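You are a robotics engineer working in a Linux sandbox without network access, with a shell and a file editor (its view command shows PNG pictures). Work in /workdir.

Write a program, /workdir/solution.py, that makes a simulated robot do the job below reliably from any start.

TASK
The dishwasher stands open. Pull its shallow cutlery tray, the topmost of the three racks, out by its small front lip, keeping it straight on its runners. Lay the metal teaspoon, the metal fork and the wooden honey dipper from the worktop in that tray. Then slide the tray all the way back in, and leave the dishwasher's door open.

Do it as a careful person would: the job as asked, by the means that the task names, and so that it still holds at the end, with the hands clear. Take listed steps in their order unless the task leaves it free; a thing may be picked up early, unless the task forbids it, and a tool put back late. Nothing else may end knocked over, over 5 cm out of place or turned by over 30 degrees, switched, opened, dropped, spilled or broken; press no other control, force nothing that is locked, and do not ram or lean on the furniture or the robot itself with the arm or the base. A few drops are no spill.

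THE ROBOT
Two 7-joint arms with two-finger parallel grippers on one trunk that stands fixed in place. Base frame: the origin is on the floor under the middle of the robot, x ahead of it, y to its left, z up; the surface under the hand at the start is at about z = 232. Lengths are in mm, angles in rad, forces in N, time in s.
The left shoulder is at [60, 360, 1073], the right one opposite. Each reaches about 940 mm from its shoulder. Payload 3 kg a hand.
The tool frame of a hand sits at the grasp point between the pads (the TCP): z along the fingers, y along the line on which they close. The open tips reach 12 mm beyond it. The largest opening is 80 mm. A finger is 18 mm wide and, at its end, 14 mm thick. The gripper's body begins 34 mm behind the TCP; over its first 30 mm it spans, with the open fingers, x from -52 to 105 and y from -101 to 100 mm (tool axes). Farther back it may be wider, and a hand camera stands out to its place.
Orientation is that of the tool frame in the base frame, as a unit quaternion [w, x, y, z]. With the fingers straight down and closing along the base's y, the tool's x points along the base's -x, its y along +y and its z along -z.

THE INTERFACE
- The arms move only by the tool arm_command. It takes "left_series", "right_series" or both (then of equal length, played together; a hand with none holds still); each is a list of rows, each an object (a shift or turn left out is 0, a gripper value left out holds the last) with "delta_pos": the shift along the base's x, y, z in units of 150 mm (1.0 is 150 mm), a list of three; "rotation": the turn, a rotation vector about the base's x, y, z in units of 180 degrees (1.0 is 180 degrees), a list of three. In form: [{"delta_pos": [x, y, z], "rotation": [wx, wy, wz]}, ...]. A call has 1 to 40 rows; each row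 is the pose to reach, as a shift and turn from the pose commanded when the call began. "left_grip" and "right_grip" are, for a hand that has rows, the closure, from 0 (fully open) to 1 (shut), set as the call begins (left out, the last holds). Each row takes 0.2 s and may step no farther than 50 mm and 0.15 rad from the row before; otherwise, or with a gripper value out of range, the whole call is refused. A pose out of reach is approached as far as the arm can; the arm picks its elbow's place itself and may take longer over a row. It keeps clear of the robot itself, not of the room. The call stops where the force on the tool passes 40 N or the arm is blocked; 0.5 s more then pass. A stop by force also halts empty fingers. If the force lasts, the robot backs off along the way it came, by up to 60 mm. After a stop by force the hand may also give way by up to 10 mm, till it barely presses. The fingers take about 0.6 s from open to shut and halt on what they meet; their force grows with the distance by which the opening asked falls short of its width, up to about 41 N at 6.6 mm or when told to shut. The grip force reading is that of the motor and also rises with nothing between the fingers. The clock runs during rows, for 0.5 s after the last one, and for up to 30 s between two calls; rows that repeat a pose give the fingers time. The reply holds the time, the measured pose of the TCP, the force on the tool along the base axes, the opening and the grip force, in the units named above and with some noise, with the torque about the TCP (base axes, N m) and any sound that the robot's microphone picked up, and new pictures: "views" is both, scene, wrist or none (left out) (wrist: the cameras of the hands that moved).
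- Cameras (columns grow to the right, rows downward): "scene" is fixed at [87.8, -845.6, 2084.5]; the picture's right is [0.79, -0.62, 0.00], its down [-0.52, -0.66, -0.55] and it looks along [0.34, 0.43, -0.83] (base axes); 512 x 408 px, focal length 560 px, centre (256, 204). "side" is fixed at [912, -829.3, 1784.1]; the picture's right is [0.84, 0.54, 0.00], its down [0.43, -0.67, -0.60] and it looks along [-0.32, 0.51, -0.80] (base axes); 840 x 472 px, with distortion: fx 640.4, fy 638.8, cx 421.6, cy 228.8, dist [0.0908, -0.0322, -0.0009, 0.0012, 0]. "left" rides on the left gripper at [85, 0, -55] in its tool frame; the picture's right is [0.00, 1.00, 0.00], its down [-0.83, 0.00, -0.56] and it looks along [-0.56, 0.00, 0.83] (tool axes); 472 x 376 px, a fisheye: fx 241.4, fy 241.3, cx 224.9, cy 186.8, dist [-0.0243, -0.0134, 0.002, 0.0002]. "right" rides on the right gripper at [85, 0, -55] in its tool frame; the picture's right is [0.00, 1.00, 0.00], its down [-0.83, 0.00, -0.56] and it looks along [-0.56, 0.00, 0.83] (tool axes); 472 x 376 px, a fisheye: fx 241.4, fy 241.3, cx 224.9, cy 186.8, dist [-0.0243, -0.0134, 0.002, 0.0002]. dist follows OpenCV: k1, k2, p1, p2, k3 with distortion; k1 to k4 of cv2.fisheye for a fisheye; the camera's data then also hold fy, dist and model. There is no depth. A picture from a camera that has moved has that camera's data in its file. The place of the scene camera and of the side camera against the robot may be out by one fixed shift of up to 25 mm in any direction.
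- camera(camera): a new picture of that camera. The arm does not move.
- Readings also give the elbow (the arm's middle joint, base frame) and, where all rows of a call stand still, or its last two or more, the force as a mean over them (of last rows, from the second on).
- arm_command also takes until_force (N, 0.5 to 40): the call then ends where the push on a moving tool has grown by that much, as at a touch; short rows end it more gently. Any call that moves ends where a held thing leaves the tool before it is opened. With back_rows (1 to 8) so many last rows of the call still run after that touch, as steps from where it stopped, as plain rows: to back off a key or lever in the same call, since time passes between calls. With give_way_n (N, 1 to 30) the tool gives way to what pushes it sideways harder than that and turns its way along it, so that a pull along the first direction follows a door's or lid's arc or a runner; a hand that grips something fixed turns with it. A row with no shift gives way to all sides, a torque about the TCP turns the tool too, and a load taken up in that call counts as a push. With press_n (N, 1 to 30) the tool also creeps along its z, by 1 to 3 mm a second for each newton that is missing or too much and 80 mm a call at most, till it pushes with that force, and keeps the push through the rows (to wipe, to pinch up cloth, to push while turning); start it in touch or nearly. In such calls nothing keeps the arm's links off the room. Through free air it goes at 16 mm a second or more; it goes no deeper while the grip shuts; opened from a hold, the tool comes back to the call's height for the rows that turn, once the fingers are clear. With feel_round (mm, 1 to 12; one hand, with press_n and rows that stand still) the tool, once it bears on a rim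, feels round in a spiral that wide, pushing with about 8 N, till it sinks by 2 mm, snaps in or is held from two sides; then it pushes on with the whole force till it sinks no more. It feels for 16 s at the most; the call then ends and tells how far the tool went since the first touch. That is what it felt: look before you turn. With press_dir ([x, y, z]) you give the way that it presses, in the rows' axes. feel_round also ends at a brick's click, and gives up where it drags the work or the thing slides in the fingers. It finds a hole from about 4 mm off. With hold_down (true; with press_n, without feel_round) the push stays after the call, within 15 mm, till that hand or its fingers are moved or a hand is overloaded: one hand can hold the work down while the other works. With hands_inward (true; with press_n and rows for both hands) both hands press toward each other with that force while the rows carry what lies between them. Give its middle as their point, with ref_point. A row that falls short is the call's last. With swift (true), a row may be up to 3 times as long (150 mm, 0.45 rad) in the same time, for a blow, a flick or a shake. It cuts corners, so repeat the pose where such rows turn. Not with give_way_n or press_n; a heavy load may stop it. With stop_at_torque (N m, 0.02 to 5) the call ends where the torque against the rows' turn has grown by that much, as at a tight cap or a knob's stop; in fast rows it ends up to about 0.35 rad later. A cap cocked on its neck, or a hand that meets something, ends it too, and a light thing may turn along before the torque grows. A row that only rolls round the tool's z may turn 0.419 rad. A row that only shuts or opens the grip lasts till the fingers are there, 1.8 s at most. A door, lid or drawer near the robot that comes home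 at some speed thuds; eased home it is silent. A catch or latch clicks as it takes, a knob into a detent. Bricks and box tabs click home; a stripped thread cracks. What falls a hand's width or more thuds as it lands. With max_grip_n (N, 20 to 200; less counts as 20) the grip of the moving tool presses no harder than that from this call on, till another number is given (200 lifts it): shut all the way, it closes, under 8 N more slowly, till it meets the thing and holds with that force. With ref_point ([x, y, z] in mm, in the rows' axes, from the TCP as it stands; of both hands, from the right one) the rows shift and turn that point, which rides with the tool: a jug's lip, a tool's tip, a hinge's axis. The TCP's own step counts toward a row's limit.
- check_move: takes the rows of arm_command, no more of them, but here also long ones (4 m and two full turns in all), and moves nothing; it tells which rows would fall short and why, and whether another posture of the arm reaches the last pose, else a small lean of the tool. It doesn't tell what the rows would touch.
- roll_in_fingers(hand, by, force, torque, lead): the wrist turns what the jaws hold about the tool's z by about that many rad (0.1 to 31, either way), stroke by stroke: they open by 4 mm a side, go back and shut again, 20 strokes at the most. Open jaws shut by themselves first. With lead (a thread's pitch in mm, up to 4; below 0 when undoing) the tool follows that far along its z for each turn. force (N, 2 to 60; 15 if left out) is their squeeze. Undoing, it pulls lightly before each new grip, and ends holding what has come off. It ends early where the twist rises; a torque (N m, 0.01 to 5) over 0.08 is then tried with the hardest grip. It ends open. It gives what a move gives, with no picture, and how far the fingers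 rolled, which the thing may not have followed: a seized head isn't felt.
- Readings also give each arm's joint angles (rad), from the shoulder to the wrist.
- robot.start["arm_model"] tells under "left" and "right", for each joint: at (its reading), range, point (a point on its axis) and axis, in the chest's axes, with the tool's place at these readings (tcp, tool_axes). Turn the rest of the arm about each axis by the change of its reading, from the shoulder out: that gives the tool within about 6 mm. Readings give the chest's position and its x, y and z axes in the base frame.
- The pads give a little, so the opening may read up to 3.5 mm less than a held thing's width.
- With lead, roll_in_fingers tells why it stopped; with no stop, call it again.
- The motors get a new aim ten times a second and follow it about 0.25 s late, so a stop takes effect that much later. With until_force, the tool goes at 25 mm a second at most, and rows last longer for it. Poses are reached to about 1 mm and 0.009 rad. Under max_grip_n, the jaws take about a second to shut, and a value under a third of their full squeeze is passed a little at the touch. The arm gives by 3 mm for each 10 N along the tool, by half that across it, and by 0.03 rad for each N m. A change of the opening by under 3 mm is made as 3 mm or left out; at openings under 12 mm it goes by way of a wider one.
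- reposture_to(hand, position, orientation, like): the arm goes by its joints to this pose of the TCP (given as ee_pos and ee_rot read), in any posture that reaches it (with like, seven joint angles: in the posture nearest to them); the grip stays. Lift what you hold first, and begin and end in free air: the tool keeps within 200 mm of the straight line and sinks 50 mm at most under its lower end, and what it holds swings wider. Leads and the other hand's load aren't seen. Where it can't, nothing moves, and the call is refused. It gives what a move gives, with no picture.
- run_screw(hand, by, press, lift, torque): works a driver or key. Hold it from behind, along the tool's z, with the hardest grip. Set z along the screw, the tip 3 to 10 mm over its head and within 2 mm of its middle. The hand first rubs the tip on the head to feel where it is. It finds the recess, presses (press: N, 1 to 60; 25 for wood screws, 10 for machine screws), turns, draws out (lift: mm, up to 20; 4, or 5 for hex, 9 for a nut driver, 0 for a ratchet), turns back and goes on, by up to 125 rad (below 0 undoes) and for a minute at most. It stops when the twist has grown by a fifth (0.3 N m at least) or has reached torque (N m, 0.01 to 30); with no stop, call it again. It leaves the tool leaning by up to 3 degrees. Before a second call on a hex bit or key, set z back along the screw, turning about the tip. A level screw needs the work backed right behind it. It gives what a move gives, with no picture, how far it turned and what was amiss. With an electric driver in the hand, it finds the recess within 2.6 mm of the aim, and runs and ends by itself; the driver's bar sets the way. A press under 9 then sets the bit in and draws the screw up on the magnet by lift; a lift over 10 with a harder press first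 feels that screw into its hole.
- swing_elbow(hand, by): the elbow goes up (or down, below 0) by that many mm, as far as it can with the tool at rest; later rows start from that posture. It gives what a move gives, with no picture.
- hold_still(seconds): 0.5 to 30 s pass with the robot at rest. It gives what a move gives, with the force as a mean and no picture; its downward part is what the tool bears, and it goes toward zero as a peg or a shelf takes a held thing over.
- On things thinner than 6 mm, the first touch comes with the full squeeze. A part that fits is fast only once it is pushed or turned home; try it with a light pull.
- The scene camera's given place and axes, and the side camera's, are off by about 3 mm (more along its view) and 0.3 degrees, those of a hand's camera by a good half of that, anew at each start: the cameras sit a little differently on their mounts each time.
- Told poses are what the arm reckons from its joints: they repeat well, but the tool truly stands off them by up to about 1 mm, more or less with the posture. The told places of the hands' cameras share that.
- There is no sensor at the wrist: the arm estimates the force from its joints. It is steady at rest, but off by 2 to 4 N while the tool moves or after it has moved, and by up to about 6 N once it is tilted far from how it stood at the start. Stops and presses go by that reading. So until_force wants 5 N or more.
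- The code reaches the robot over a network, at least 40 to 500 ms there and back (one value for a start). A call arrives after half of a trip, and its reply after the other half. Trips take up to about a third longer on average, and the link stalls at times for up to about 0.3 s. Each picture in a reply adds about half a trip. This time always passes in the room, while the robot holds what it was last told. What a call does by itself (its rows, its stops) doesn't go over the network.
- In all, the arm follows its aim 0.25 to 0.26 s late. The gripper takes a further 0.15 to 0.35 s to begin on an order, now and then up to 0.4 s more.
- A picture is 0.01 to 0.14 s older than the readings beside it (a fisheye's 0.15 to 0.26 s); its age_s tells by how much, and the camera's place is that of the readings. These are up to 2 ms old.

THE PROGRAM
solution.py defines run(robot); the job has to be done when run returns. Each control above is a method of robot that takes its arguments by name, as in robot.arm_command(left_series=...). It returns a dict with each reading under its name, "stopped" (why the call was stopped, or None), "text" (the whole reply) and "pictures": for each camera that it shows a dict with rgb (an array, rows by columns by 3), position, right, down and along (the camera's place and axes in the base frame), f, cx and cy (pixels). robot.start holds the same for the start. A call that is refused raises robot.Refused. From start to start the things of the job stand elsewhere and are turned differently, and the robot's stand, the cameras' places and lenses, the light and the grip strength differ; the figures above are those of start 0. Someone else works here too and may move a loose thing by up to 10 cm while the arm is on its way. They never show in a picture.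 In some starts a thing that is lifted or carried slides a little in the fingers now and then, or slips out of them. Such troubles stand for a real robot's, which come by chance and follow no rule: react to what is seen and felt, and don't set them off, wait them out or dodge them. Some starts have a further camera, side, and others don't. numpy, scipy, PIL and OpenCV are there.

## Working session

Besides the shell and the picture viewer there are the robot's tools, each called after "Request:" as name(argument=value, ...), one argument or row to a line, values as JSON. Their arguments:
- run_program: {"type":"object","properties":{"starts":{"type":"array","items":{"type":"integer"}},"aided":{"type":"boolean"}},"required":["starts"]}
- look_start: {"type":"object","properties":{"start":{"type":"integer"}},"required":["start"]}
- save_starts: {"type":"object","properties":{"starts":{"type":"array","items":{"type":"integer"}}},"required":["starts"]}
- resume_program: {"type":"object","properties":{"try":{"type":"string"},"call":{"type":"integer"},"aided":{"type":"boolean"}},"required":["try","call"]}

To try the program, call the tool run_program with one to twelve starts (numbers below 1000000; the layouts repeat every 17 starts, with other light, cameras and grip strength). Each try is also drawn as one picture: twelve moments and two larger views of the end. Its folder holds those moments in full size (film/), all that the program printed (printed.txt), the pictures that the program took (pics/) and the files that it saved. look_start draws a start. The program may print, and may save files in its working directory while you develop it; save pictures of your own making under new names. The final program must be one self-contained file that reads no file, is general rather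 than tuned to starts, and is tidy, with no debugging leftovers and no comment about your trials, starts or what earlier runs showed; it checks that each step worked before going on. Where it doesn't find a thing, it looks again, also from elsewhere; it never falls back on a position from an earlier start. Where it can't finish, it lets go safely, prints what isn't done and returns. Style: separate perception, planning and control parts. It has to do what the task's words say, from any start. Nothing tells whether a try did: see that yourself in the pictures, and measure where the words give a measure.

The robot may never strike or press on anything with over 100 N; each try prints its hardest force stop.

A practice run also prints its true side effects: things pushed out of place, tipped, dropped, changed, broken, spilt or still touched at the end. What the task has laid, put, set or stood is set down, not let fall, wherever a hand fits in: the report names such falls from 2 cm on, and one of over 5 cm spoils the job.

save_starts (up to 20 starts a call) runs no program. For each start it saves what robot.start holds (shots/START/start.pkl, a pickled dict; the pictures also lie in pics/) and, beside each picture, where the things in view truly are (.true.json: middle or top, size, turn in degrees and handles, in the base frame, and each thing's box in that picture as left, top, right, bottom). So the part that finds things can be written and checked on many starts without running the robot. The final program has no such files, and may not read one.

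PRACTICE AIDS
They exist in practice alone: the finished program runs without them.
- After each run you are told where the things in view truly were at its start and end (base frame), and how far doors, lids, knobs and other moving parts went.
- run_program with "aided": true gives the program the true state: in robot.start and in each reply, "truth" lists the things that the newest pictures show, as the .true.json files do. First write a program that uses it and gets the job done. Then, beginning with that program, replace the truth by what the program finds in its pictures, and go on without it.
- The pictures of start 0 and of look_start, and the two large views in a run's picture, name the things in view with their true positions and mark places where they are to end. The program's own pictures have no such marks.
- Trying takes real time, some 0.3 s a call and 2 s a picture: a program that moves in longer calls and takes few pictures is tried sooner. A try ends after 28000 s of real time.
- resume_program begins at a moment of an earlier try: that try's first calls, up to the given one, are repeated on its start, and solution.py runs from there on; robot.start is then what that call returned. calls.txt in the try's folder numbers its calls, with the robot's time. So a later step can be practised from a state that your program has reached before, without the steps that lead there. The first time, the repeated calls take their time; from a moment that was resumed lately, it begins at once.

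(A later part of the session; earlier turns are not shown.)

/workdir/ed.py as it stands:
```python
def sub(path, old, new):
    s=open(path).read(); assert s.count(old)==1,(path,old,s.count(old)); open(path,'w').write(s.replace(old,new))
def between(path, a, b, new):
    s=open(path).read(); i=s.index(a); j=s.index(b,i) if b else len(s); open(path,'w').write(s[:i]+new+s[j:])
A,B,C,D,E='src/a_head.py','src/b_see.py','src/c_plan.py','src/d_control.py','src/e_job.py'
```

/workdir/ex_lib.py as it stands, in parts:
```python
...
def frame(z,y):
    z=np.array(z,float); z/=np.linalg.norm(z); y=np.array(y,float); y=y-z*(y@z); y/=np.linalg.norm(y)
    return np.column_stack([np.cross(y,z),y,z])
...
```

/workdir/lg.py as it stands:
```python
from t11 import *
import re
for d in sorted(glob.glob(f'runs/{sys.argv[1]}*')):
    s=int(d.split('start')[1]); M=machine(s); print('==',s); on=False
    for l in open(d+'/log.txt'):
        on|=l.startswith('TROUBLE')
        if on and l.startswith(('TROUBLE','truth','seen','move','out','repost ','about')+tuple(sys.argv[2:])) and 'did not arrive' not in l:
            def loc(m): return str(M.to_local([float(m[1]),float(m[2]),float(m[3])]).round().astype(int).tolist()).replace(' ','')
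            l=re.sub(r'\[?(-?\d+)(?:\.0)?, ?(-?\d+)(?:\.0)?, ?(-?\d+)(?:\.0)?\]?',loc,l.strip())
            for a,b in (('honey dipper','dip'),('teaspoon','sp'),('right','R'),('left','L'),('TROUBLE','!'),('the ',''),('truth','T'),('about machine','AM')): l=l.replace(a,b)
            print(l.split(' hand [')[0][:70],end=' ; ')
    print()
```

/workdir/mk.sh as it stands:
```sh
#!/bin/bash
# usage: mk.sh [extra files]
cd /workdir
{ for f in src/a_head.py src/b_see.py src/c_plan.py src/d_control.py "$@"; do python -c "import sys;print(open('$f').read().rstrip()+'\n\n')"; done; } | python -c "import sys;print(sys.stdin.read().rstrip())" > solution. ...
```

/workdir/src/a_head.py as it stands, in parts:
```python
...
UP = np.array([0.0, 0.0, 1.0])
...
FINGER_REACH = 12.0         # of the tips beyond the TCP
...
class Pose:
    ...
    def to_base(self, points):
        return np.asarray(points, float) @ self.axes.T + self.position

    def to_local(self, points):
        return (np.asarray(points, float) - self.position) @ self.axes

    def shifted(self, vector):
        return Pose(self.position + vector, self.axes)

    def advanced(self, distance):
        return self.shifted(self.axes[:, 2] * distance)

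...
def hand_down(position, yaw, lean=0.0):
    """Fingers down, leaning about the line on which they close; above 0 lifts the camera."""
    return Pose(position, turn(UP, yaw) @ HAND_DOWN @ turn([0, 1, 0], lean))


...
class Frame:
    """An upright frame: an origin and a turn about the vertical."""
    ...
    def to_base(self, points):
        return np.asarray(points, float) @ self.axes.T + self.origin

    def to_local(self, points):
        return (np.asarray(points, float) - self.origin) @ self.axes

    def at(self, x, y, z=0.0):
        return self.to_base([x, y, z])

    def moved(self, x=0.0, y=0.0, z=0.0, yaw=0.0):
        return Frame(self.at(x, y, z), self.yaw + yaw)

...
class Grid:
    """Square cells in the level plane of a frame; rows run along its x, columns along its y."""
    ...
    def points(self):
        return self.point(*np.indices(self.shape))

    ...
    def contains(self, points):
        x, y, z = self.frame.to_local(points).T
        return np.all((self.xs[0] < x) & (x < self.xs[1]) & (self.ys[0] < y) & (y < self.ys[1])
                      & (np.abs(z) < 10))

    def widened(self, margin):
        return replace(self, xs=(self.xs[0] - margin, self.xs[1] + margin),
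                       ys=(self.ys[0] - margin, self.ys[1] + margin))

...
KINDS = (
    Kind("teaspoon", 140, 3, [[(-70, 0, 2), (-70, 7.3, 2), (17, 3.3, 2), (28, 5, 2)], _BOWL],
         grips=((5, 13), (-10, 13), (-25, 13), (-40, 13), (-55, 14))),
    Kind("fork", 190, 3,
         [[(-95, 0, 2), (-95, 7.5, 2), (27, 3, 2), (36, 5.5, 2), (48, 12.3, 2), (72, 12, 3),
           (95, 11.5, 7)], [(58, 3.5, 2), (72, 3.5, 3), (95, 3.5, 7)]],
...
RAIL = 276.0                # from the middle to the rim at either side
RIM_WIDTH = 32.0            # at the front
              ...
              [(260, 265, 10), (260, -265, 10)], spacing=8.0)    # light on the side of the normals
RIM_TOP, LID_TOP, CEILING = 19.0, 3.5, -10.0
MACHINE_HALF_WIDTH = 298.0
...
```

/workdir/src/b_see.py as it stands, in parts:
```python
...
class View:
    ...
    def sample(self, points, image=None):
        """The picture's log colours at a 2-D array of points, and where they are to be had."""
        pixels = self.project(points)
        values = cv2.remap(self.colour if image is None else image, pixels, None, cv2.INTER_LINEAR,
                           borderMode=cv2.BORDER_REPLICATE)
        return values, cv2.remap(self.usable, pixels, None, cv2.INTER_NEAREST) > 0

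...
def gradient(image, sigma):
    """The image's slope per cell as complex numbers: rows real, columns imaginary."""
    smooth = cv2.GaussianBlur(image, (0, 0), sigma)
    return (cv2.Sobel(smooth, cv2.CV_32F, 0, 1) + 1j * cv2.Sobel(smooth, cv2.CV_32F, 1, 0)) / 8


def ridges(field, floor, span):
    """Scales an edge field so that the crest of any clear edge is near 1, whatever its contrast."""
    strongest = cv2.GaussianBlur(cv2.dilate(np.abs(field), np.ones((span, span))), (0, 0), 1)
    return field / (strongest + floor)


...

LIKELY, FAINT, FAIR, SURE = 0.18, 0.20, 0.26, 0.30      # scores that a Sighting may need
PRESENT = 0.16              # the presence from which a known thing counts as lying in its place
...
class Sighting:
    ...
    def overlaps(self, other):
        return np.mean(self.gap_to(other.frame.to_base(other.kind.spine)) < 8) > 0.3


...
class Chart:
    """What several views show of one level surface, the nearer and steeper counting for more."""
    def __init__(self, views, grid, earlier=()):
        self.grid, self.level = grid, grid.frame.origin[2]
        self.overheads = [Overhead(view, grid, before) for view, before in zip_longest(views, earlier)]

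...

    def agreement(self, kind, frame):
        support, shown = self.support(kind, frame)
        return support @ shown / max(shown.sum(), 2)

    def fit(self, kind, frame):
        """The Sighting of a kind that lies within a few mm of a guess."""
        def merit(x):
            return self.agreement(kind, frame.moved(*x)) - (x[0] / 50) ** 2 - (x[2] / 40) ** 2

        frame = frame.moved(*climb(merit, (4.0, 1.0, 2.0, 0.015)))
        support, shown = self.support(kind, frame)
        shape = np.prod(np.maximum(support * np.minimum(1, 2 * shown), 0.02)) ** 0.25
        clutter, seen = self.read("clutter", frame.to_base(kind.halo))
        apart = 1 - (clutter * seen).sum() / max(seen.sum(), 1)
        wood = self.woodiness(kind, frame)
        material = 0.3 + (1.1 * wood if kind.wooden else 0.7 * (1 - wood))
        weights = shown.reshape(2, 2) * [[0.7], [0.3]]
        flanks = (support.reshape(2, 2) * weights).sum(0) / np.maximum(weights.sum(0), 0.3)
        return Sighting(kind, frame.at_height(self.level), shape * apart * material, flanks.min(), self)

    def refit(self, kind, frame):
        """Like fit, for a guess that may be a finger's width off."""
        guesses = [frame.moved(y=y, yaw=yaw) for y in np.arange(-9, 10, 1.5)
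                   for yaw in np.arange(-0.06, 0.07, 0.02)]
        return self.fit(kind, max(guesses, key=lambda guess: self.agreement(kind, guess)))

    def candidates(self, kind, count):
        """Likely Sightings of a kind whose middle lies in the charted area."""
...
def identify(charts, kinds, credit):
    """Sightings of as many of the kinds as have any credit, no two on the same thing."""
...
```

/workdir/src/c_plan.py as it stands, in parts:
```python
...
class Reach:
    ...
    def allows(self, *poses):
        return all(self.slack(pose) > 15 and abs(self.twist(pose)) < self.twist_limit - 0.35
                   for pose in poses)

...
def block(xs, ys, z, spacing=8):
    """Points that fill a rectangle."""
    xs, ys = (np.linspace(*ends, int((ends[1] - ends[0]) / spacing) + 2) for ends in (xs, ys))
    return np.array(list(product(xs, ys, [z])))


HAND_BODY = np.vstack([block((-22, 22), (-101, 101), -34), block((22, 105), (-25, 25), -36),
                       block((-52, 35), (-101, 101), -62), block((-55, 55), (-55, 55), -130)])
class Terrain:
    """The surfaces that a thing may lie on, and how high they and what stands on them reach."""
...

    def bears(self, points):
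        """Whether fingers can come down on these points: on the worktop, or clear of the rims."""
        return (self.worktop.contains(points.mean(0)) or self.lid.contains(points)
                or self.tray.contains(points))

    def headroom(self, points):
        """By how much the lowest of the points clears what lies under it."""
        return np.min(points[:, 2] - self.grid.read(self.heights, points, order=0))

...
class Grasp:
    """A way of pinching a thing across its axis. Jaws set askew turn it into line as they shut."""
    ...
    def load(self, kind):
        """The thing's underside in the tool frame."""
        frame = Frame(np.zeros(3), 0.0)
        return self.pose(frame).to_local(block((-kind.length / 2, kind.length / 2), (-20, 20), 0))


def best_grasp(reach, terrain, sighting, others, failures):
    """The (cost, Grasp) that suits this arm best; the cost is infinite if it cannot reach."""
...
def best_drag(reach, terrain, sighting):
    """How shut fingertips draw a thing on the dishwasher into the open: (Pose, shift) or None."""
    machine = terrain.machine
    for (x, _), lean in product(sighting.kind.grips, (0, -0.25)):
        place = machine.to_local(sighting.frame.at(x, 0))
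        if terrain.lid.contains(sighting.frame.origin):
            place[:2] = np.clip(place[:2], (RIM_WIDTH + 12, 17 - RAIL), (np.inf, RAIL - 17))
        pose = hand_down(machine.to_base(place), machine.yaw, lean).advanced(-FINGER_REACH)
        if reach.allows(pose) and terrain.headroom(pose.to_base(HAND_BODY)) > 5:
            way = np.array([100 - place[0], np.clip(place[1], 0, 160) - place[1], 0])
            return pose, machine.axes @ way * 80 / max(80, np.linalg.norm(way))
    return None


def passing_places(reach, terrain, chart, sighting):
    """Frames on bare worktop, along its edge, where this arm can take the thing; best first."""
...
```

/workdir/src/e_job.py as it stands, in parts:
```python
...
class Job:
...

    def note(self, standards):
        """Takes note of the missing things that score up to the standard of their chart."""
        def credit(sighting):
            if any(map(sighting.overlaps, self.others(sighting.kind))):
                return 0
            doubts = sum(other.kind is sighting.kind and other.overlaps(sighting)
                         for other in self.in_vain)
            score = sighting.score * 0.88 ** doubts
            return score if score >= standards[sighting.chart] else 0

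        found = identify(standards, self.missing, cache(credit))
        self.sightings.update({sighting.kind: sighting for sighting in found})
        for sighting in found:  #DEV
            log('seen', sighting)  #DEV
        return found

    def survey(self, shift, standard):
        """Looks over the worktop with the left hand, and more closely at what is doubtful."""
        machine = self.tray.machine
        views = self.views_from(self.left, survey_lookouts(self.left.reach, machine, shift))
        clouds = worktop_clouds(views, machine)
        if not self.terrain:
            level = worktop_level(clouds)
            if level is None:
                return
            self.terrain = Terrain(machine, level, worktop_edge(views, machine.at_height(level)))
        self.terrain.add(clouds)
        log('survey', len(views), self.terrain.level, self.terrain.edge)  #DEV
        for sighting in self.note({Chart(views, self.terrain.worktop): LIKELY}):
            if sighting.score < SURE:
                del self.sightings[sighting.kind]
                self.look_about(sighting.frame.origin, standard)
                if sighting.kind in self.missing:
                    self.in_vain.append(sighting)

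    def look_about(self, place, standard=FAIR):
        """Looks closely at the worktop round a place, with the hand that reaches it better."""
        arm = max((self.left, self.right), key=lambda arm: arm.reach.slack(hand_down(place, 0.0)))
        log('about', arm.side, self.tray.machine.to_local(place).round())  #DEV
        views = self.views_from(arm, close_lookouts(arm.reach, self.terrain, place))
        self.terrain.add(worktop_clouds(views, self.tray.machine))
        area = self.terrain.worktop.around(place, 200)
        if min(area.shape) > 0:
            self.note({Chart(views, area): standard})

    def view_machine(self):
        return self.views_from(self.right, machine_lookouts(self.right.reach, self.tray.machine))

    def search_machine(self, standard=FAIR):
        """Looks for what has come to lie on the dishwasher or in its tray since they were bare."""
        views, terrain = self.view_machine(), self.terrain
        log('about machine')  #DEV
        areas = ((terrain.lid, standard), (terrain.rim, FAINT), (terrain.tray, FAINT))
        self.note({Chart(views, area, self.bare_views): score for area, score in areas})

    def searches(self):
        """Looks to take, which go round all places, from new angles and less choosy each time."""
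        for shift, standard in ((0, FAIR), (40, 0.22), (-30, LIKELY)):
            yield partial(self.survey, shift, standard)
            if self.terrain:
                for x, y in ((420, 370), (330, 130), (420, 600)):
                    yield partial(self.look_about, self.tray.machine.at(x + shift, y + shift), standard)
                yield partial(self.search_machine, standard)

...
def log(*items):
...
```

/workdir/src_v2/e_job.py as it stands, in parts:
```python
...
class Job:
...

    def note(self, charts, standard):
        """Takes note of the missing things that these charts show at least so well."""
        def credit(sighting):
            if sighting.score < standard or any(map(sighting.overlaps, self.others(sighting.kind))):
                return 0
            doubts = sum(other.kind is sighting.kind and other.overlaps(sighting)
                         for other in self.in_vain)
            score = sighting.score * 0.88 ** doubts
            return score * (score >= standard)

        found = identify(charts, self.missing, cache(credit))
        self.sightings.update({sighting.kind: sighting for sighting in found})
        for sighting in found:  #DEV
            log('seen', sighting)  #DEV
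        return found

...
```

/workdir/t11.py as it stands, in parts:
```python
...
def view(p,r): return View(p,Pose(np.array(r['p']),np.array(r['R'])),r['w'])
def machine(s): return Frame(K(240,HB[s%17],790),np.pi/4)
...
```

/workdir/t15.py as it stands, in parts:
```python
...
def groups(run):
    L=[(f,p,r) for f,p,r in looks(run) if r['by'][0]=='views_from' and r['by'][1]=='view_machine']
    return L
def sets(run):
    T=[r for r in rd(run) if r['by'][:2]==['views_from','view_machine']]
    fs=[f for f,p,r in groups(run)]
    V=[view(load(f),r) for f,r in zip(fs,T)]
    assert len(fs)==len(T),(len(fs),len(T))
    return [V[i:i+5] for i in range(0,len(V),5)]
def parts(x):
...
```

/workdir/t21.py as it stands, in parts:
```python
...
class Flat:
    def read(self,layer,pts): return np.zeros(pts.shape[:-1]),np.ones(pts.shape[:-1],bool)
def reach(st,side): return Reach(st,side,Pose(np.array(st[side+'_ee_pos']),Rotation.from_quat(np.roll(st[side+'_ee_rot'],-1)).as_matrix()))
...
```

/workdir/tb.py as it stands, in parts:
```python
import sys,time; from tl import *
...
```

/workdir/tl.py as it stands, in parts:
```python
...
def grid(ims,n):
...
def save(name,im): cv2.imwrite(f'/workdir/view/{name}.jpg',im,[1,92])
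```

```bash
cd /workdir; python lg.py 025 drag | sed 's/, /,/g; s/TROUBLE//g; s/ f[03] l/ l/g' | cut -c1-5200
```

```text
== 59
! drop sp [ 46. 115.  61.] ; repost R [-0.74 -0.21  0.43  2.45  0.11  0.88  0.39] 0.9 ; AM ; T [([53,112,6],128.0,177)] ; move 1.8 R dip u10 l-8 k0 ; ! drop dip [ 50. -12.  62.] ; repost R [-0.81 -0.21  0.49  2.45  0.13  0.88  0.38] 0.6 ; AM ; seen dip [45,12,4] -44 s0.73 p0.61 ; T [([47,14,17],-44.0,18)] ; move 2.1 R fork u0 l-15 k0 ; ! drop fork [189. 187. 112.] ; repost R [-0.92 -0.22  0.6   2.45  0.16  0.89  0.36] 0.9 ; AM ; seen fork [193,200,4] 135 s0.31 p0.46 ; T [([190,195,17],141.0,6)] ; move 8.0 drag ; drag 18.0 [38. 37.  0.] ; AM ; seen dip [45,12,4] -44 s0.72 p0.60 ; T [([47,14,17],-44.0,18)] ; move 8.0 drag ; drag 16.1 [-32. -73.   0.] ; AM ; seen fork [150,176,4] 142 s0.47 p0.61 ; T [([154,176,7],142.0,0)] ; move 11.7 R fork u15 l30 k25 ; ! drop fork [ 17. 108.  64.] ; AM ; seen fork [12,141,19] -54 s0.29 p0.32 ; T [([14,134,27],-52.0,4)] ; move 8.0 drag ; drag 5.9 [57. 56.  0.] ; AM ; T [([62,133,15],-42.0,7)] ; move 16.0 drag ; drag 17.9 [38. 37.  0.] ; AM ; seen fork [61,131,4] -44 s0.30 p0.39 ; seen dip [47,12,4] -42 s0.64 p0.64 ; T [([50,14,17],-43.0,3)] ; move 16.0 drag ; drag 11.0 [27. 27.  0.] ; AM ; seen fork [85,131,4] -44 s0.40 p0.42 ; T [([87,133,7],-44.0,0)] ; move 4.8 R fork u0 l0 k0 ; ! fingers missed fork ; AM ; T [([98,132,7],-51.0,0)] ; move 22.3 R dip u-5 l0 k0 ; ! dip is not under hand ; AM ; seen dip [55,15,4] -53 s0.65 p0.59 ; T [([58,14,17],-53.0,3)] ; move 22.7 R dip u10 l0 k0 ; ! fingers missed dip ; AM ; seen dip [56,13,4] -53 s0.67 p0.65 ; T [([58,14,17],-53.0,3)] ; move 10.3 R dip u-52 l0 k0 ; ! drop dip [181. 255.  77.] ; AM ; seen fork [95,130,4] -51 s0.32 p0.45 ; seen dip [147,253,4] -138 s0.49 p0.56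 ; T [([148,254,15],-136.0,0)] ; move 5.4 R fork u-60 l0 k0 ; move 8.0 drag ; move 8.0 drag ; drag 12.7 [ 29. -74.   0.] ; AM ; seen dip [124,210,4] -127 s0.56 p0.57 ; T [([124,215,11],-122.0,108)] ; move 1.6 R dip u10 l0 k0 ; seen sp [418,-51,109] 147 s0.19 p0.25 ; about R [420. -53. 109.] ; about L [420. 370.   0.] ; about R [330. 130.   0.] ; about L [420. 600.   0.] ; AM ; about L [460. 410.   0.] ; about L [370. 170.   0.] ; about L [460. 640.   0.] ; AM ; seen sp [515,159,109] -100 s0.18 p0.21 ; about L [517. 157. 109.] ; about L [390. 340.   0.] ; about R [300. 100.   0.] ; repost L [-0.43 -0.63  0.22  2.47  0.14  1.3  -0.29] 0.7 ; about L [390. 570.   0.] ; AM ; 
== 66
! drop dip [50.  5. 62.] ; AM ; seen dip [47,16,5] -44 s0.74 p0.63 ; T [([49,16,15],-46.0,0)] ; move 3.3 R sp u-10 l-15 k0 ; ! drop sp [45. 96. 62.] ; repost R [-0.78  0.08  0.4   2.14 -0.04  0.92  0.42] 0.5 ; AM ; T [([61,108,6],138.0,177)] ; move 6.6 L fork u0 l0 k0 ; move 0.8 R fork u0 l0 k0 ; ! drop fork [189. 190. 103.] ; AM ; seen sp [190,207,5] 131 s0.36 p0.50 ; about R [190. 190. 164.] ; T [([189,189,16],135.0,6)] ; move 8.0 drag ; drag 17.7 [37. 37.  0.] ; AM ; seen dip [47,16,5] -44 s0.67 p0.63 ; T [([49,16,15],-46.0,0)] ; move 8.0 drag ; drag 17.3 [-22. -77.   0.] ; AM ; seen fork [172,179,5] 135 s0.47 p0.53 ; T [([61,108,6],138.0,177)] ; move 8.0 drag ; drag 2.5 [-38. -63.   0.] ; AM ; seen fork [102,163,5] 135 s0.41 p0.44 ; T [([103,163,7],135.0,0)] ; move 1.8 R fork u15 l0 k0 ; ! fingers missed fork ; AM ; seen sp [102,171,5] 137 s0.37 p0.38 ; T [([103,163,7],135.0,0)] ; move 1.8 R sp u5 l0 k0 ; ! fingers missed sp ; AM ; seen fork [102,162,5] 134 s0.32 p0.45 ; T [([80,108,6],137.0,177)] ; move 6.2 R fork u15 l0 k0 ; ! fingers missed fork ; AM ; seen fork [103,163,5] 135 s0.34 p0.46 ;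 T [([104,163,7],135.0,0)] ; repost R [-0.76  0.08  0.38  2.13 -0.04  0.94  0.43] 1.3 ; move 6.7 R fork u65 l0 k0 ; ! drop fork [ 13. 195.  61.] ; AM ; seen fork [20,137,20] 147 s0.21 p0.25 ; T [([19,138,26],147.0,5)] ; move 8.0 drag ; drag 5.7 [57. 56.  0.] ; AM ; seen fork [55,136,5] 137 s0.34 p0.41 ; T [([56,137,7],138.0,0)] ; move 16.0 drag ; drag 17.7 [37. 37.  0.] ; AM ; seen dip [46,14,5] -43 s0.69 p0.62 ; T [([48,16,15],-44.0,0)] ; move 16.0 drag ; drag 2.6 [31. 31.  0.] ; AM ; T [([99,137,7],138.0,0)] ; move 20.7 R dip u10 l0 k0 ; ! fingers missed dip ; AM ; seen sp [97,146,5] 140 s0.30 p0.45 ; seen dip [46,16,5] -43 s0.80 p0.63 ; T [([48,16,15],-44.0,0)] ; move 6.7 R sp u-25 l0 k0 ; ! fingers missed sp ; AM ; seen fork [94,136,5] 136 s0.35 p0.49 ; T [([118,101,6],134.0,177)] ; move 5.9 R fork u0 l0 k0 ; ! fingers missed fork ; AM ; seen fork [75,137,5] 130 s0.35 p0.44 ; T [([77,137,7],130.0,0)] ; move 6.8 R fork u-20 l0 k0 ; ! fingers missed fork ; AM ; seen sp [73,144,5] 129 s0.27 p0.46 ; T [([74,138,7],128.0,0)] ; move 8.4 R sp u-10 l0 k0 ; ! fingers missed sp ; AM ; T [([92,101,6],129.0,177)] ; move 22.3 R dip u10 l0 k0 ; ! fingers missed dip ; AM ; seen dip [46,16,5] -43 s0.69 p0.61 ; T [([48,16,15],-44.0,0)] ; move 23.9 R dip u-5 l0 k0 ; ! fingers missed dip ; AM ; seen dip [46,14,5] -42 s0.71 p0.65 ; T [([48,16,15],-44.0,0)] ; move 24.0 drag ; drag 17.6 [37. 37.  0.] ; AM ; seen sp [73,144,5] 129 s0.30 p0.44 ; seen dip [46,14,5] -42 s0.71 p0.64 ; T [([48,16,15],-44.0,0)] ; move 8.4 R sp u5 l0 k0 ; ! fingers missed sp ; AM ; T [([90,100,6],128.0,177)] ; 
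```

```bash
cd /workdir && cat > t22.py <<'EOF'
from t15 import *
ims=[]
for run,n,ki,T in (('025_start59',1,0,(53,112,128)),('025_start66',2,0,(61,108,138))):
    s=int(run.split('start')[1]); M=machine(s); te=Terrain(M,897.,247.); S=sets(run)
    ch=Chart(S[n],te.lid,S[0]); x=ch.refit(KINDS[ki],M.moved(T[0],T[1],LID_TOP,np.radians(T[2]-45)))
    print(run,'%.2f'%x.score,M.to_local(x.frame.origin).round(),*parts(x))
    print([(M.to_local(c.frame.origin)[:2].round().tolist(),round(float(c.score),2)) for c in sorted(ch.candidates(KINDS[ki],12),key=lambda c:-c.score)[:3]])
    w=Grid(M.moved(z=8),(-20,130),(-150,300),.5); P=w.points()
    v=S[n][3]; col=np.exp(v.sample(P)[0])-16; d=v.sample(P)[0]-S[0][3].sample(P)[0]
    ims+=[gam(np.clip(col,0,255).astype('u1'),.6)[:,:,::-1]]
    if run.endswith('66'): ims+=[np.clip(128+d*100,0,255).astype('u1')[:,:,::-1]]
save('a',np.vstack(ims))
EOF
python t22.py
```

```text
025_start59 0.16 [ 50. 111.   4.] [0.51 0.6  0.06 0.22] apart 0.92 wood 0.38
[([50.0, 111.0], 0.16), ([46.0, 86.0], 0.13), ([42.0, 213.0], 0.1)]
025_start66 0.23 [ 61. 108.   4.] [0.43 0.42 0.1  0.23] apart 0.82 wood 0.00
[([61.0, 108.0], 0.23), ([49.0, 15.0], 0.11), ([30.0, -53.0], 0.1)]
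```

View /workdir/view/a.jpg

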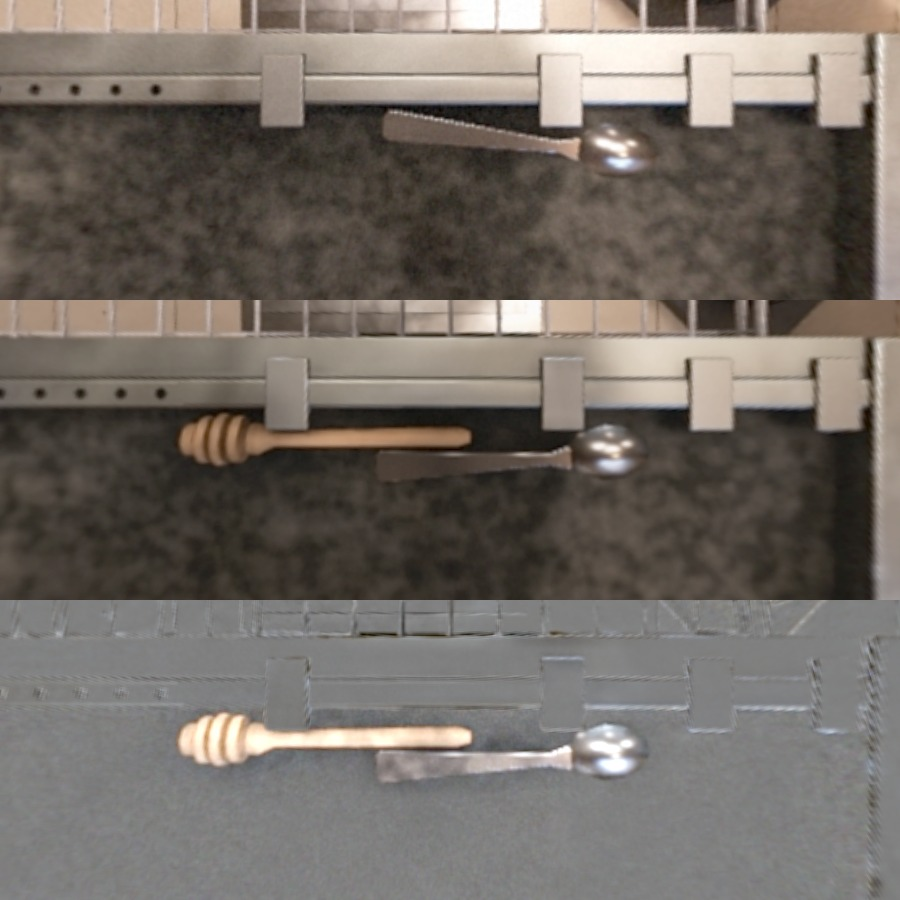

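```bash
cd /workdir && cat > t23.py <<'EOF'
from t15 import *
import tb
from multiprocessing import Pool
cv2.setNumThreads(1)
class O2(Overhead):
    MODE=None
    def __init__(self, view, area, earlier=None):
        super().__init__(view, area, earlier)
        if not O2.MODE: return
        sat,blur,faint,busy,ab=O2.MODE
        points=self.grid.points()
        d=view.sample(points)[0]-earlier.sample(points)[0]
        if ab: d=np.abs(d)
        d=sat*np.tanh(d/sat)
        tensor=(gradient(d,blur)**2).mean(-1)
        self.edges=ridges(tensor,faint**2,7)
        self.clutter=np.tanh(np.abs(tensor)/(busy**2))
tb.Overhead=O2
C=[('023_start48',1,2,'lid',(153,151)),('023_start48',3,1,'tray',(-135,19)),('023_start50',1,0,'lid',(138,160)),('023_start50',2,2,'tray',(-137,6)),
('023_start51',1,1,'lid',(189,186)),('023_start51',3,0,'tray',(-41,75)),('024_start55',1,0,'lid',(54,111)),('024_start57',1,1,'lid',(146,173)),
('025_start59',1,0,'lid',(53,112)),('025_start59',3,1,'lid',(190,195)),('025_start59',6,1,'rim',(14,134)),('025_start59',7,1,'lid',(62,133)),('025_start66',2,0,'lid',(61,108)),('025_start66',3,1,'lid',(189,189))]
MODES=[None,(.6,1.9,.02,.05,0),(.3,1.9,.015,.04,0),(.3,1.5,.02,.05,0),(.4,1.9,.02,.05,1)]
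def job(c):
    run,n,ki,area,xy=c; s=int(run.split('start')[1]); M=machine(s); te=Terrain(M,897.,247.)
    T=[r for r in rd(run) if r['by'][:2]==['views_from','view_machine']]; fs=[f for f,p,r in groups(run)]
    S={i:[view(load(f),r) for f,r in list(zip(fs,T))[5*i:5*i+5]] for i in (0,n)}
    out=f'{run[4:]} {n} {KINDS[ki].name[:3]} {area:4}'
    for m in MODES:
        O2.MODE=m; ch=Chart(S[n],getattr(te,area),S[0]); cs={k:ch.candidates(KINDS[k],10) for k in {ki,1-ki if ki<2 else 0}}
        d=lambda x:np.linalg.norm(M.to_local(x.frame.origin)[:2]-xy)
        good=max([x for x in cs[ki] if d(x)<14],key=lambda x:x.score,default=None)
        near=lambda x:(x.overlaps(good) if good else d(x)<50)
        wrong=max([x.score for k in cs if k!=ki for x in cs[k] if near(x)],default=0)
        false=max([x.score for k in cs for x in cs[k] if not near(x)],default=0)
        out+=' | %.2f %.2f %.2f'%(good.score if good else 0,wrong,false)
    return out
if __name__=='__main__':
  with Pool(2) as p: print('\n'.join(p.map(job,C)))
EOF
time python t23.py
```

```text
start48 1 hon lid  | 0.63 0.13 0.02 | 0.56 0.14 0.03 | 0.60 0.15 0.03 | 0.55 0.13 0.03 | 0.45 0.09 0.02
start48 3 for tray | 0.22 0.16 0.16 | 0.21 0.16 0.18 | 0.19 0.17 0.19 | 0.18 0.16 0.16 | 0.25 0.25 0.16
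start50 1 tea lid  | 0.51 0.16 0.12 | 0.48 0.15 0.14 | 0.43 0.14 0.16 | 0.37 0.14 0.10 | 0.41 0.14 0.13
start50 2 hon tray | 0.28 0.05 0.11 | 0.23 0.03 0.12 | 0.21 0.03 0.13 | 0.20 0.03 0.15 | 0.22 0.15 0.10
start51 1 for lid  | 0.40 0.22 0.09 | 0.39 0.25 0.12 | 0.35 0.26 0.13 | 0.33 0.17 0.16 | 0.31 0.14 0.18
start51 3 tea tray | 0.26 0.00 0.13 | 0.26 0.00 0.13 | 0.25 0.00 0.14 | 0.22 0.00 0.10 | 0.33 0.00 0.17
start55 1 tea lid  | 0.28 0.16 0.09 | 0.31 0.15 0.18 | 0.31 0.19 0.12 | 0.29 0.13 0.11 | 0.23 0.17 0.15
start57 1 for lid  | 0.47 0.23 0.16 | 0.49 0.24 0.19 | 0.48 0.26 0.21 | 0.46 0.21 0.18 | 0.31 0.24 0.13
start59 1 tea lid  | 0.16 0.16 0.09 | 0.21 0.16 0.12 | 0.21 0.17 0.12 | 0.19 0.14 0.16 | 0.25 0.15 0.09
start59 3 for lid  | 0.31 0.29 0.21 | 0.30 0.30 0.18 | 0.28 0.31 0.19 | 0.25 0.26 0.17 | 0.27 0.16 0.20
start59 6 for rim  | 0.29 0.25 0.11 | 0.29 0.25 0.13 | 0.26 0.25 0.17 | 0.24 0.22 0.16 | 0.30 0.28 0.17
start59 7 for lid  | 0.25 0.16 0.16 | 0.26 0.17 0.20 | 0.27 0.17 0.21 | 0.27 0.18 0.19 | 0.22 0.17 0.19
start66 2 tea lid  | 0.23 0.21 0.16 | 0.27 0.21 0.15 | 0.28 0.21 0.17 | 0.26 0.20 0.15 | 0.29 0.14 0.12
start66 3 for lid  | 0.39 0.35 0.21 | 0.34 0.35 0.25 | 0.30 0.35 0.27 | 0.24 0.32 0.25 | 0.32 0.28 0.24
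real	1m36.018s
user	2m10.358s
sys	0m1.572s
```

```bash
cd /workdir && cat > t24.py <<'EOF'
from t23 import *
def solid(x):
    P=x.frame.to_base(x.kind.spine); l,s=x.chart.read('change',P)
    return float(np.tanh(l/0.3)[s].mean()) if s.any() else 0
class O3(O2):
    def __init__(self, view, area, earlier=None):
        super().__init__(view, area, earlier); self.change=np.hypot(self.lightness,self.warmth)
tb.Overhead=O3
def job(c):
    run,n,ki,area,xy=c; s=int(run.split('start')[1]); M=machine(s); te=Terrain(M,897.,247.)
    T=[r for r in rd(run) if r['by'][:2]==['views_from','view_machine']]; fs=[f for f,p,r in groups(run)]
    S={i:[view(load(f),r) for f,r in list(zip(fs,T))[5*i:5*i+5]] for i in (0,n)}
    out=f'{run[4:]} {n} {KINDS[ki].name[:3]} {area:4}'
    O2.MODE=None
    cs=[x for a in ('lid','rim','tray') for ch in [Chart(S[n],getattr(te,a),S[0])] for x in ch.candidates(KINDS[ki],10)]
    d=lambda x:np.linalg.norm(M.to_local(x.frame.origin)[:2]-xy)
    good=max([x for x in cs if d(x)<14],key=lambda x:x.score)
    F=sorted([x for x in cs if not x.overlaps(good)],key=lambda x:-x.score*solid(x))[:3]
    return out+' %.2f/%.2f z%d | '%(good.score,solid(good),M.to_local(good.frame.origin)[2])+' '.join('%.2f/%.2f@%d,%d'%(x.score,solid(x),*M.to_local(x.frame.origin)[:2]) for x in F)
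if __name__=='__main__':
  with Pool(2) as p: print('\n'.join(p.map(job,C)))
EOF
python t24.py
```

```text
start48 1 hon lid  0.63/0.96 z3 | 0.04/0.44@-317,190 0.03/0.43@-82,-37 0.03/0.40@-148,-158
start48 3 for tray 0.22/0.90 z-54 | 0.13/0.62@128,154 0.13/0.46@-327,106 0.07/0.78@161,148
start50 1 tea lid  0.51/0.99 z3 | 0.11/0.36@-158,163 0.09/0.31@-158,-128 0.07/0.33@185,131
start50 2 hon tray 0.28/0.98 z-54 | 0.06/0.99@130,158 0.05/0.94@130,144 0.04/0.90@129,179
start51 1 for lid  0.40/0.95 z3 | 0.10/0.34@-329,155 0.10/0.27@-182,-13 0.09/0.26@-309,-120
start51 3 tea tray 0.26/0.85 z-54 | 0.22/0.95@186,189 0.12/0.52@238,106 0.11/0.49@121,266
start55 1 tea lid  0.28/0.94 z3 | 0.20/0.92@-135,43 0.13/0.81@-137,79 0.10/0.55@-135,141
start57 1 for lid  0.47/0.89 z3 | 0.16/0.59@103,203 0.14/0.43@-173,13 0.14/0.38@-7,131
start59 1 tea lid  0.16/0.94 z3 | 0.09/0.29@251,-204 0.10/0.24@-9,-178 0.12/0.19@-9,-147
start59 3 for lid  0.31/0.96 z3 | 0.21/0.70@44,100 0.07/0.86@47,54 0.15/0.41@28,-52
start59 6 for rim  0.29/0.88 z19 | 0.08/0.86@48,80 0.07/0.90@47,41 0.07/0.93@46,19
start59 7 for lid  0.25/0.88 z3 | 0.14/0.93@49,104 0.16/0.61@49,196 0.15/0.65@49,188
start66 2 tea lid  0.23/0.91 z3 | 0.11/1.00@49,14 0.13/0.39@28,-83 0.10/0.41@-145,94
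start66 3 for lid  0.39/0.94 z3 | 0.21/0.77@59,114 0.19/0.69@59,135 0.15/0.48@-174,44
```

```bash
cd /workdir && cat > e35.py <<'EOF'
from ed import *
sub(A,'''RIM_TOP, LID_TOP, CEILING''','''TABS = np.array([-4.0, 126.0, 197.0, 258.0])      # the y of each tab that juts from the front rim
TAB_REACH, TAB_HALF_WIDTH = 44.0, 13.0
RIM_TOP, LID_TOP, CEILING''')
sub(B,"LIKELY, FAINT, FAIR, SURE = 0.18, 0.20, 0.26, 0.30      #","LIKELY, FAIR, SURE = 0.18, 0.26, 0.30       #")
sub(B,'''        self.grid, self.level = grid, grid.frame.origin[2]
''','''        self.grid, self.level, self.of_changes = grid, grid.frame.origin[2], bool(earlier)
''')
sub(B,'''    def agreement(self, kind, frame):''','''    def solidity(self, kind, frame):
        """From 0 to 1: whether the picture has changed all along the thing's axis."""
        spine = frame.to_base(kind.spine)
        change = np.hypot(self.read("warmth", spine)[0], self.read("lightness", spine)[0])
        return np.interp(np.tanh(change / 0.3).mean(), (0.4, 0.85), (0, 1))

    def agreement(self, kind, frame):''')
sub(B,'''        weights = shown.reshape(2, 2)''','''        if self.of_changes:
            material *= 1.8 * self.solidity(kind, frame)
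        weights = shown.reshape(2, 2)''')
between(C,'''    def bears(self, points):''','''    def headroom(''','''    def bears(self, points):
        """Whether fingers can come down on these points: on the worktop, or clear of the rims."""
        x, y, _ = self.machine.to_local(points).T
        on_tab = (x < TAB_REACH) & (np.abs(y[:, None] - TABS).min(1) < TAB_HALF_WIDTH)
        return (self.worktop.contains(points.mean(0)) or self.tray.contains(points)
                or self.lid.contains(points) and not on_tab.any())

''')
between(C,'''    machine = terrain.machine
    for (x, _), lean in product(sighting.kind.grips''','''            way = np.array([100''','''    machine, on_lid = terrain.machine, terrain.lid.contains(sighting.frame.origin)
    for (x, _), lean in product(sighting.kind.grips, (0, -0.25)):
        place = machine.to_local(sighting.frame.at(x, 0))
        if on_lid:
            place[:2] = np.clip(place[:2], (RIM_WIDTH + 12, 17 - RAIL), (np.inf, RAIL - 17))
            if not terrain.bears(machine.to_base(place + block((-11, 11), (-16, 16), 0))):
                continue
        pose = hand_down(machine.to_base(place), machine.yaw, lean).advanced(-FINGER_REACH)
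        if reach.allows(pose) and terrain.headroom(pose.to_base(HAND_BODY)) > 5:
''')
between(E,'''    def note(self, standards):''','''        def credit(''','''    def note(self, charts, standard):
        """Takes note of the missing things that these charts show at least so well."""
''')
sub(E,"standards[sighting.chart] else 0","standard else 0")
sub(E,"identify(standards, self.missing","identify(charts, self.missing")
sub(E,"self.note({Chart(views, self.terrain.worktop): LIKELY})","self.note([Chart(views, self.terrain.worktop)], LIKELY)")
sub(E,"self.note({Chart(views, area): standard})","self.note([Chart(views, area)], standard)")
between(E,'''        views, terrain = self.view_machine()''','''    def searches(''','''        views, areas = self.view_machine(), (self.terrain.lid, self.terrain.rim, self.terrain.tray)
        log('about machine')  #DEV
        self.note([Chart(views, area, self.bare_views) for area in areas], standard)

''')
sub(E,"def search_machine(self, standard=FAIR):","def search_machine(self, standard=LIKELY):")
EOF
python e35.py && cat > /tmp/x.py <<'EOF'
DROPS={0:[(46,110,90)],2:[(50,-60,90)]}
Job.STEPS=9
EOF
./mk.sh src/e_job.py /tmp/x.py && python -c "import solution" && python t21.py | head -11 | cut -c1-170
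```

```text
L 0 -798 [201, 291, 192, 93, 25]
   tea [423. 522.] 10.2 l30 k-25 n66 cross y204 ymax 204 slack 8 out -0.36 None
   for [325. 387.] 1.2 l-8 k0 n35 cross y204 ymax 204 slack 34 out 0.11 None
   hon [336. 303.] 1.1 l-8 k0 n35 cross y204 ymax 204 slack 20 out 0.11 None
   for [302. 420.] 0.2 l0 k0 n26 cross y204 ymax 204 slack 27 out 0.00 None
   for [176. 207.] 18.6 l38 k50 n17 cross y207 ymax 207 slack 188 out 0.45 (array([176., 207.,  16.]), np.float64(-1.0), array([-68., -42.,   0.]))
   for [ 54. 111.] 20.3 l0 k0 n12 cross y111 ymax 130 slack 131 out 0.00 (array([54., 91., 16.]), np.float64(-1.0), array([46., -0.,  0.]))
   for [ 70. 111.] 2.3 l0 k0 n12 cross y111 ymax 130 slack 119 out 0.00 (array([ 70., 111.,  16.]), np.float64(-1.0), array([30.,  0.,  0.]))
   for [150. 160.] 12.4 l38 k25 n14 cross y160 ymax 160 slack 188 out 0.45 (array([150., 160.,  16.]), np.float64(-1.0), array([-50.,  -0.,   0.]))
   for [200. 150.] 7.2 l22 k0 n17 cross y150 ymax 150 slack 40 out -0.27 (array([197., 150.,  15.]), np.float64(-0.97), array([-80.,   0.,   0.]))
L 1 -848 [154, 249, 164, 60, 25]
```

Request:
run_program(
  starts=[66,59],
  aided=true,
)

```text
start 66: the program ran to its end; ended at 461 s after 201 calls; force stops 0; side effects: none; picture: runs/026_start66/film.png
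truly, at the start (base frame, mm): teaspoon middle [771.0, 78.0, 901.0], turned 45.0 degrees; table fork middle [830.0, 355.0, 901.0], turned -138.0 degrees; honey dipper middle [655.0, 131.0, 909.0], turned 37.0 degrees; panel clip middle [914.0, 61.0, 903.0], turned 5.0 degrees
truly, at the end (base frame, mm): dishwasher cutlery rack middle [969.0, -230.0, 734.0], slid to 0.0 (shut 0.0, open 420.0); teaspoon middle [953.0, -213.0, 739.0], turned 135.0 degrees; table fork middle [901.0, -267.0, 739.0], turned 135.0 degrees; honey dipper middle [848.0, -321.0, 741.0], turned -42.0 degrees
truly, parts that move: dishwasher cutlery rack slides from 0 (shut) to 420 (open) mm: 0 at the start, 0 to 420 on the way, 0 at the end; dishwasher upper rack slides from 0 (shut) to 420 (open) mm: 0 at the start, 0 to 0 on the way, 0 at the end; upper spray arm turns from 0 (shut) to 360 (open) degrees: 0 at the start, 0 to 0 on the way, 0 at the end; drill battery catch turns from 0 (shut) to 10 (open) degrees: -0 at the start, -0 to -0 on the way, -0 at the end; drill chuck turns from 0 (shut) to 360 (open) degrees: 0 at the start, 0 to 0 on the way, 0 at the end; kitchen tap spout turns from -52 (shut) to 42 (open) degrees: -46 at the start, -46 to -46 on the way, -46 at the end; tap lever turns from 0 (shut) to 60 (open) degrees: -0 at the start, -0 to -0 on the way, -0 at the end

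start 59: the program ran to its end; ended at 621 s after 281 calls; force stops 0; side effects: none; picture: runs/026_start59/film.png
truly, at the start (base frame, mm): dishwasher cutlery rack middle [898.0, -160.0, 734.0], slid to 0.0 (shut 0.0, open 420.0); teaspoon middle [658.0, 120.0, 901.0], turned 46.0 degrees; table fork middle [665.0, 212.0, 901.0], turned 45.0 degrees; honey dipper middle [605.0, 233.0, 909.0], turned -130.0 degrees; panel clip middle [843.0, 132.0, 903.0], turned 5.0 degrees; stubby orange screwdriver middle [910.0, 25.0, 908.0], turned -37.0 degrees
truly, at the end (base frame, mm): dishwasher cutlery rack middle [898.0, -159.0, 734.0], slid to 0.0 (shut 0.0, open 420.0); teaspoon middle [828.0, -194.0, 738.0], turned 135.0 degrees; table fork middle [884.0, -144.0, 739.0], turned -45.0 degrees; honey dipper middle [946.0, -357.0, 805.0], turned 60.0 degrees
truly, parts that move: dishwasher cutlery rack slides from 0 (shut) to 420 (open) mm: 0 at the start, 0 to 420 on the way, 0 at the end; drill direction switch slides from -5 (shut) to 5 (open) mm: 5 at the start, 5 to 5 on the way, 5 at the end; drill trigger slides from 0 (shut) to 8 (open) mm: -0 at the start, -0 to -0 on the way, -0 at the end; dishwasher upper rack slides from 0 (shut) to 420 (open) mm: 0 at the start, 0 to 0 on the way, 0 at the end; upper spray arm turns from 0 (shut) to 360 (open) degrees: 0 at the start, 0 to 0 on the way, 0 at the end; drill chuck turns from 0 (shut) to 360 (open) degrees: 0 at the start, 0 to 0 on the way, 0 at the end; drill battery catch turns from 0 (shut) to 10 (open) degrees: -0 at the start, -0 to -0 on the way, -0 at the end; tap lever turns from 0 (shut) to 60 (open) degrees: -0 at the start, -0 to -0 on the way, -0 at the end
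Not done: laying the honey dipper in the tray.
```

```bash
cd /workdir; python lg.py 026 drag | sed 's/, /,/g; s/TROUBLE//g; s/ f[03] l/ l/g' | cut -c1-2600
```

```text
== 59
! drop sp [ 46. 116.  61.] ; repost R [-0.74 -0.21  0.43  2.45  0.11  0.89  0.39] 1.1 ; AM ; seen sp [58,101,4] 135 s0.25 p0.36 ; T [([61,103,6],137.0,177)] ; move 1.8 R dip u10 l-8 k0 ; ! drop dip [ 51. -48.  62.] ; AM ; seen dip [172,-174,4] 58 s0.82 p0.49 ; T [([176,-174,15],60.0,0)] ; out of reach dip [172,-174,4] 58 s0.82 p0.49 ; move 2.1 R fork u0 l-15 k0 ; about L [342. 423. 223.] ; seen fork [376,428,109] 45 s0.49 p0.57 ; T [([376,425,111],45.0,0)] ; move 4.2 R fork u-40 l-8 k0 ; move 8.0 drag ; move 8.0 drag ; drag 7.1 [28. 28.  0.] ; AM ; seen sp [98,101,4] 136 s0.23 p0.29 ; seen dip [173,-175,4] 58 s0.80 p0.45 ; T [([100,103,6],137.0,177)] ; out of reach dip [173,-175,4] 58 s0.80 p0.45 ; move 2.0 R sp u-10 l0 k0 ; about L [420. 370.   0.] ; about R [330. 130.   0.] ; about L [420. 600.   0.] ; AM ; seen dip [174,-174,4] 58 s0.82 p0.48 ; out of reach dip [174,-174,4] 58 s0.82 p0.48 ; about L [460. 410.   0.] ; about L [370. 170.   0.] ; about L [460. 640.   0.] ; repost L [-0.42 -0.63  0.21  2.47  0.12  1.29 -0.28] 0.9 ; 
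== 66
! drop dip [ 50. -54.  66.] ; AM ; seen dip [59,-52,4] -40 s1.31 p0.65 ; T [([64,-51,12],-44.0,72)] ; move 3.3 R sp u-10 l-15 k0 ; ! drop sp [45. 97. 62.] ; repost R [-0.79  0.09  0.41  2.13 -0.04  0.94  0.42] 0.8 ; AM ; seen sp [78,97,4] 126 s0.84 p0.43 ; T [([80,98,7],127.0,0)] ; move 0.4 R sp u5 l0 k0 ; move 6.6 L fork u0 l0 k0 ; move 6.6 L fork u0 l0 k0 ; move 0.6 R fork u0 l0 k0 ; move 8.0 drag ; move 8.0 drag ; drag 12.6 [-18.  72.   0.] ; AM ; seen dip [88,-2,4] -34 s1.25 p0.62 ; T [([87,0,9],-33.0,143)] ; move 2.0 R dip u10 l-8 k0 ; 
```

```bash
cd /workdir && cat > e36.py <<'EOF'
from ed import *
between(C,'''def best_drag(''','''def passing_places(''','''def best_drag(reach, terrain, sighting):
    """How shut fingertips draw a thing on the dishwasher into the open: (Pose, shift) or None."""
    machine, on_lid = terrain.machine, terrain.lid.contains(sighting.frame.origin)
    bearing = reach.bearing(hand_down(sighting.frame.origin, 0.0))
    stances = ((machine.yaw, 0), (machine.yaw, -0.25), (bearing, -0.25),
               (bearing + 2.4, 0.65), (bearing - 2.4, 0.65))
    for (yaw, lean), (x, _) in product(stances, sighting.kind.grips):
        place = machine.to_local(sighting.frame.at(x, 0))
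        if on_lid:
            place[:2] = np.clip(place[:2], (RIM_WIDTH + 12, 17 - RAIL), (np.inf, RAIL - 17))
        tips = Frame(machine.to_base(place), yaw)
        pose = Grasp(0, 0, 0, lean).pose(tips)
        if (reach.allows(pose, pose.shifted(UP * 35)) and terrain.headroom(pose.to_base(HAND_BODY)) > 5
                and (not on_lid or terrain.bears(tips.to_base(block((-11, 11), (-16, 16), 0))))):
            way = np.array([100 - place[0], np.clip(place[1], 0, 160) - place[1], 0])
            return pose, machine.axes @ way * 80 / max(80, np.linalg.norm(way))
    return None


''')
EOF
python e36.py && cat > t25.py <<'EOF'
from t21 import *
for L in (8,15):
    st=pickle.load(open(f'shots/{L}/start.pkl','rb')); M=machine(L); te=Terrain(M,897.,247.); R=reach(st,'right')
    print('L',L)
    for x in (50,110,170,210):
        row=''
        for y in range(-200,241,55):
            c=''
            for a in (0,45,90,135):
                s=Sighting(KINDS[2],M.moved(x,y,LID_TOP,np.radians(a)),1,1,Flat())
                if not te.lid.widened(3).contains(s.frame.to_base(s.kind.spine*[1,1,0])): c+=' '; continue
                cost,g=best_grasp(R,te,s,[],[]); d=best_drag(R,te,s)
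                c+='P' if cost<8 else 'd' if d else 'p' if cost<18 else '.'
            row+=c+'|'
        print(x,row)
EOF
python t25.py
```

```text
L 8
50   d |  d |  d |  d |  d |  d |  d |  d |    |
110 d.PP|PdPP|PPPP|PPPP|PPPP|PPPP|PPPP|PPPP|P   |
170 ....|d.pP|PdpP|PddP|PPdP|PPdP|PPdP|PPdP|P   |
210  ...| ...| ...| d.d| d.d| d.d| d.d| d.d|    |
L 15
50   . |  d |  d |  d |  d |  d |  d |  d |    |
110 ....|....|ddPP|PdPP|PPPP|PPPP|PPPP|PPPP|P   |
170 ....|....|....|ddpP|PddP|PPdP|PPdP|PPdP|P   |
210  ...| ...| ...| ...| ...| d.d| d.d| d.d|    |
```

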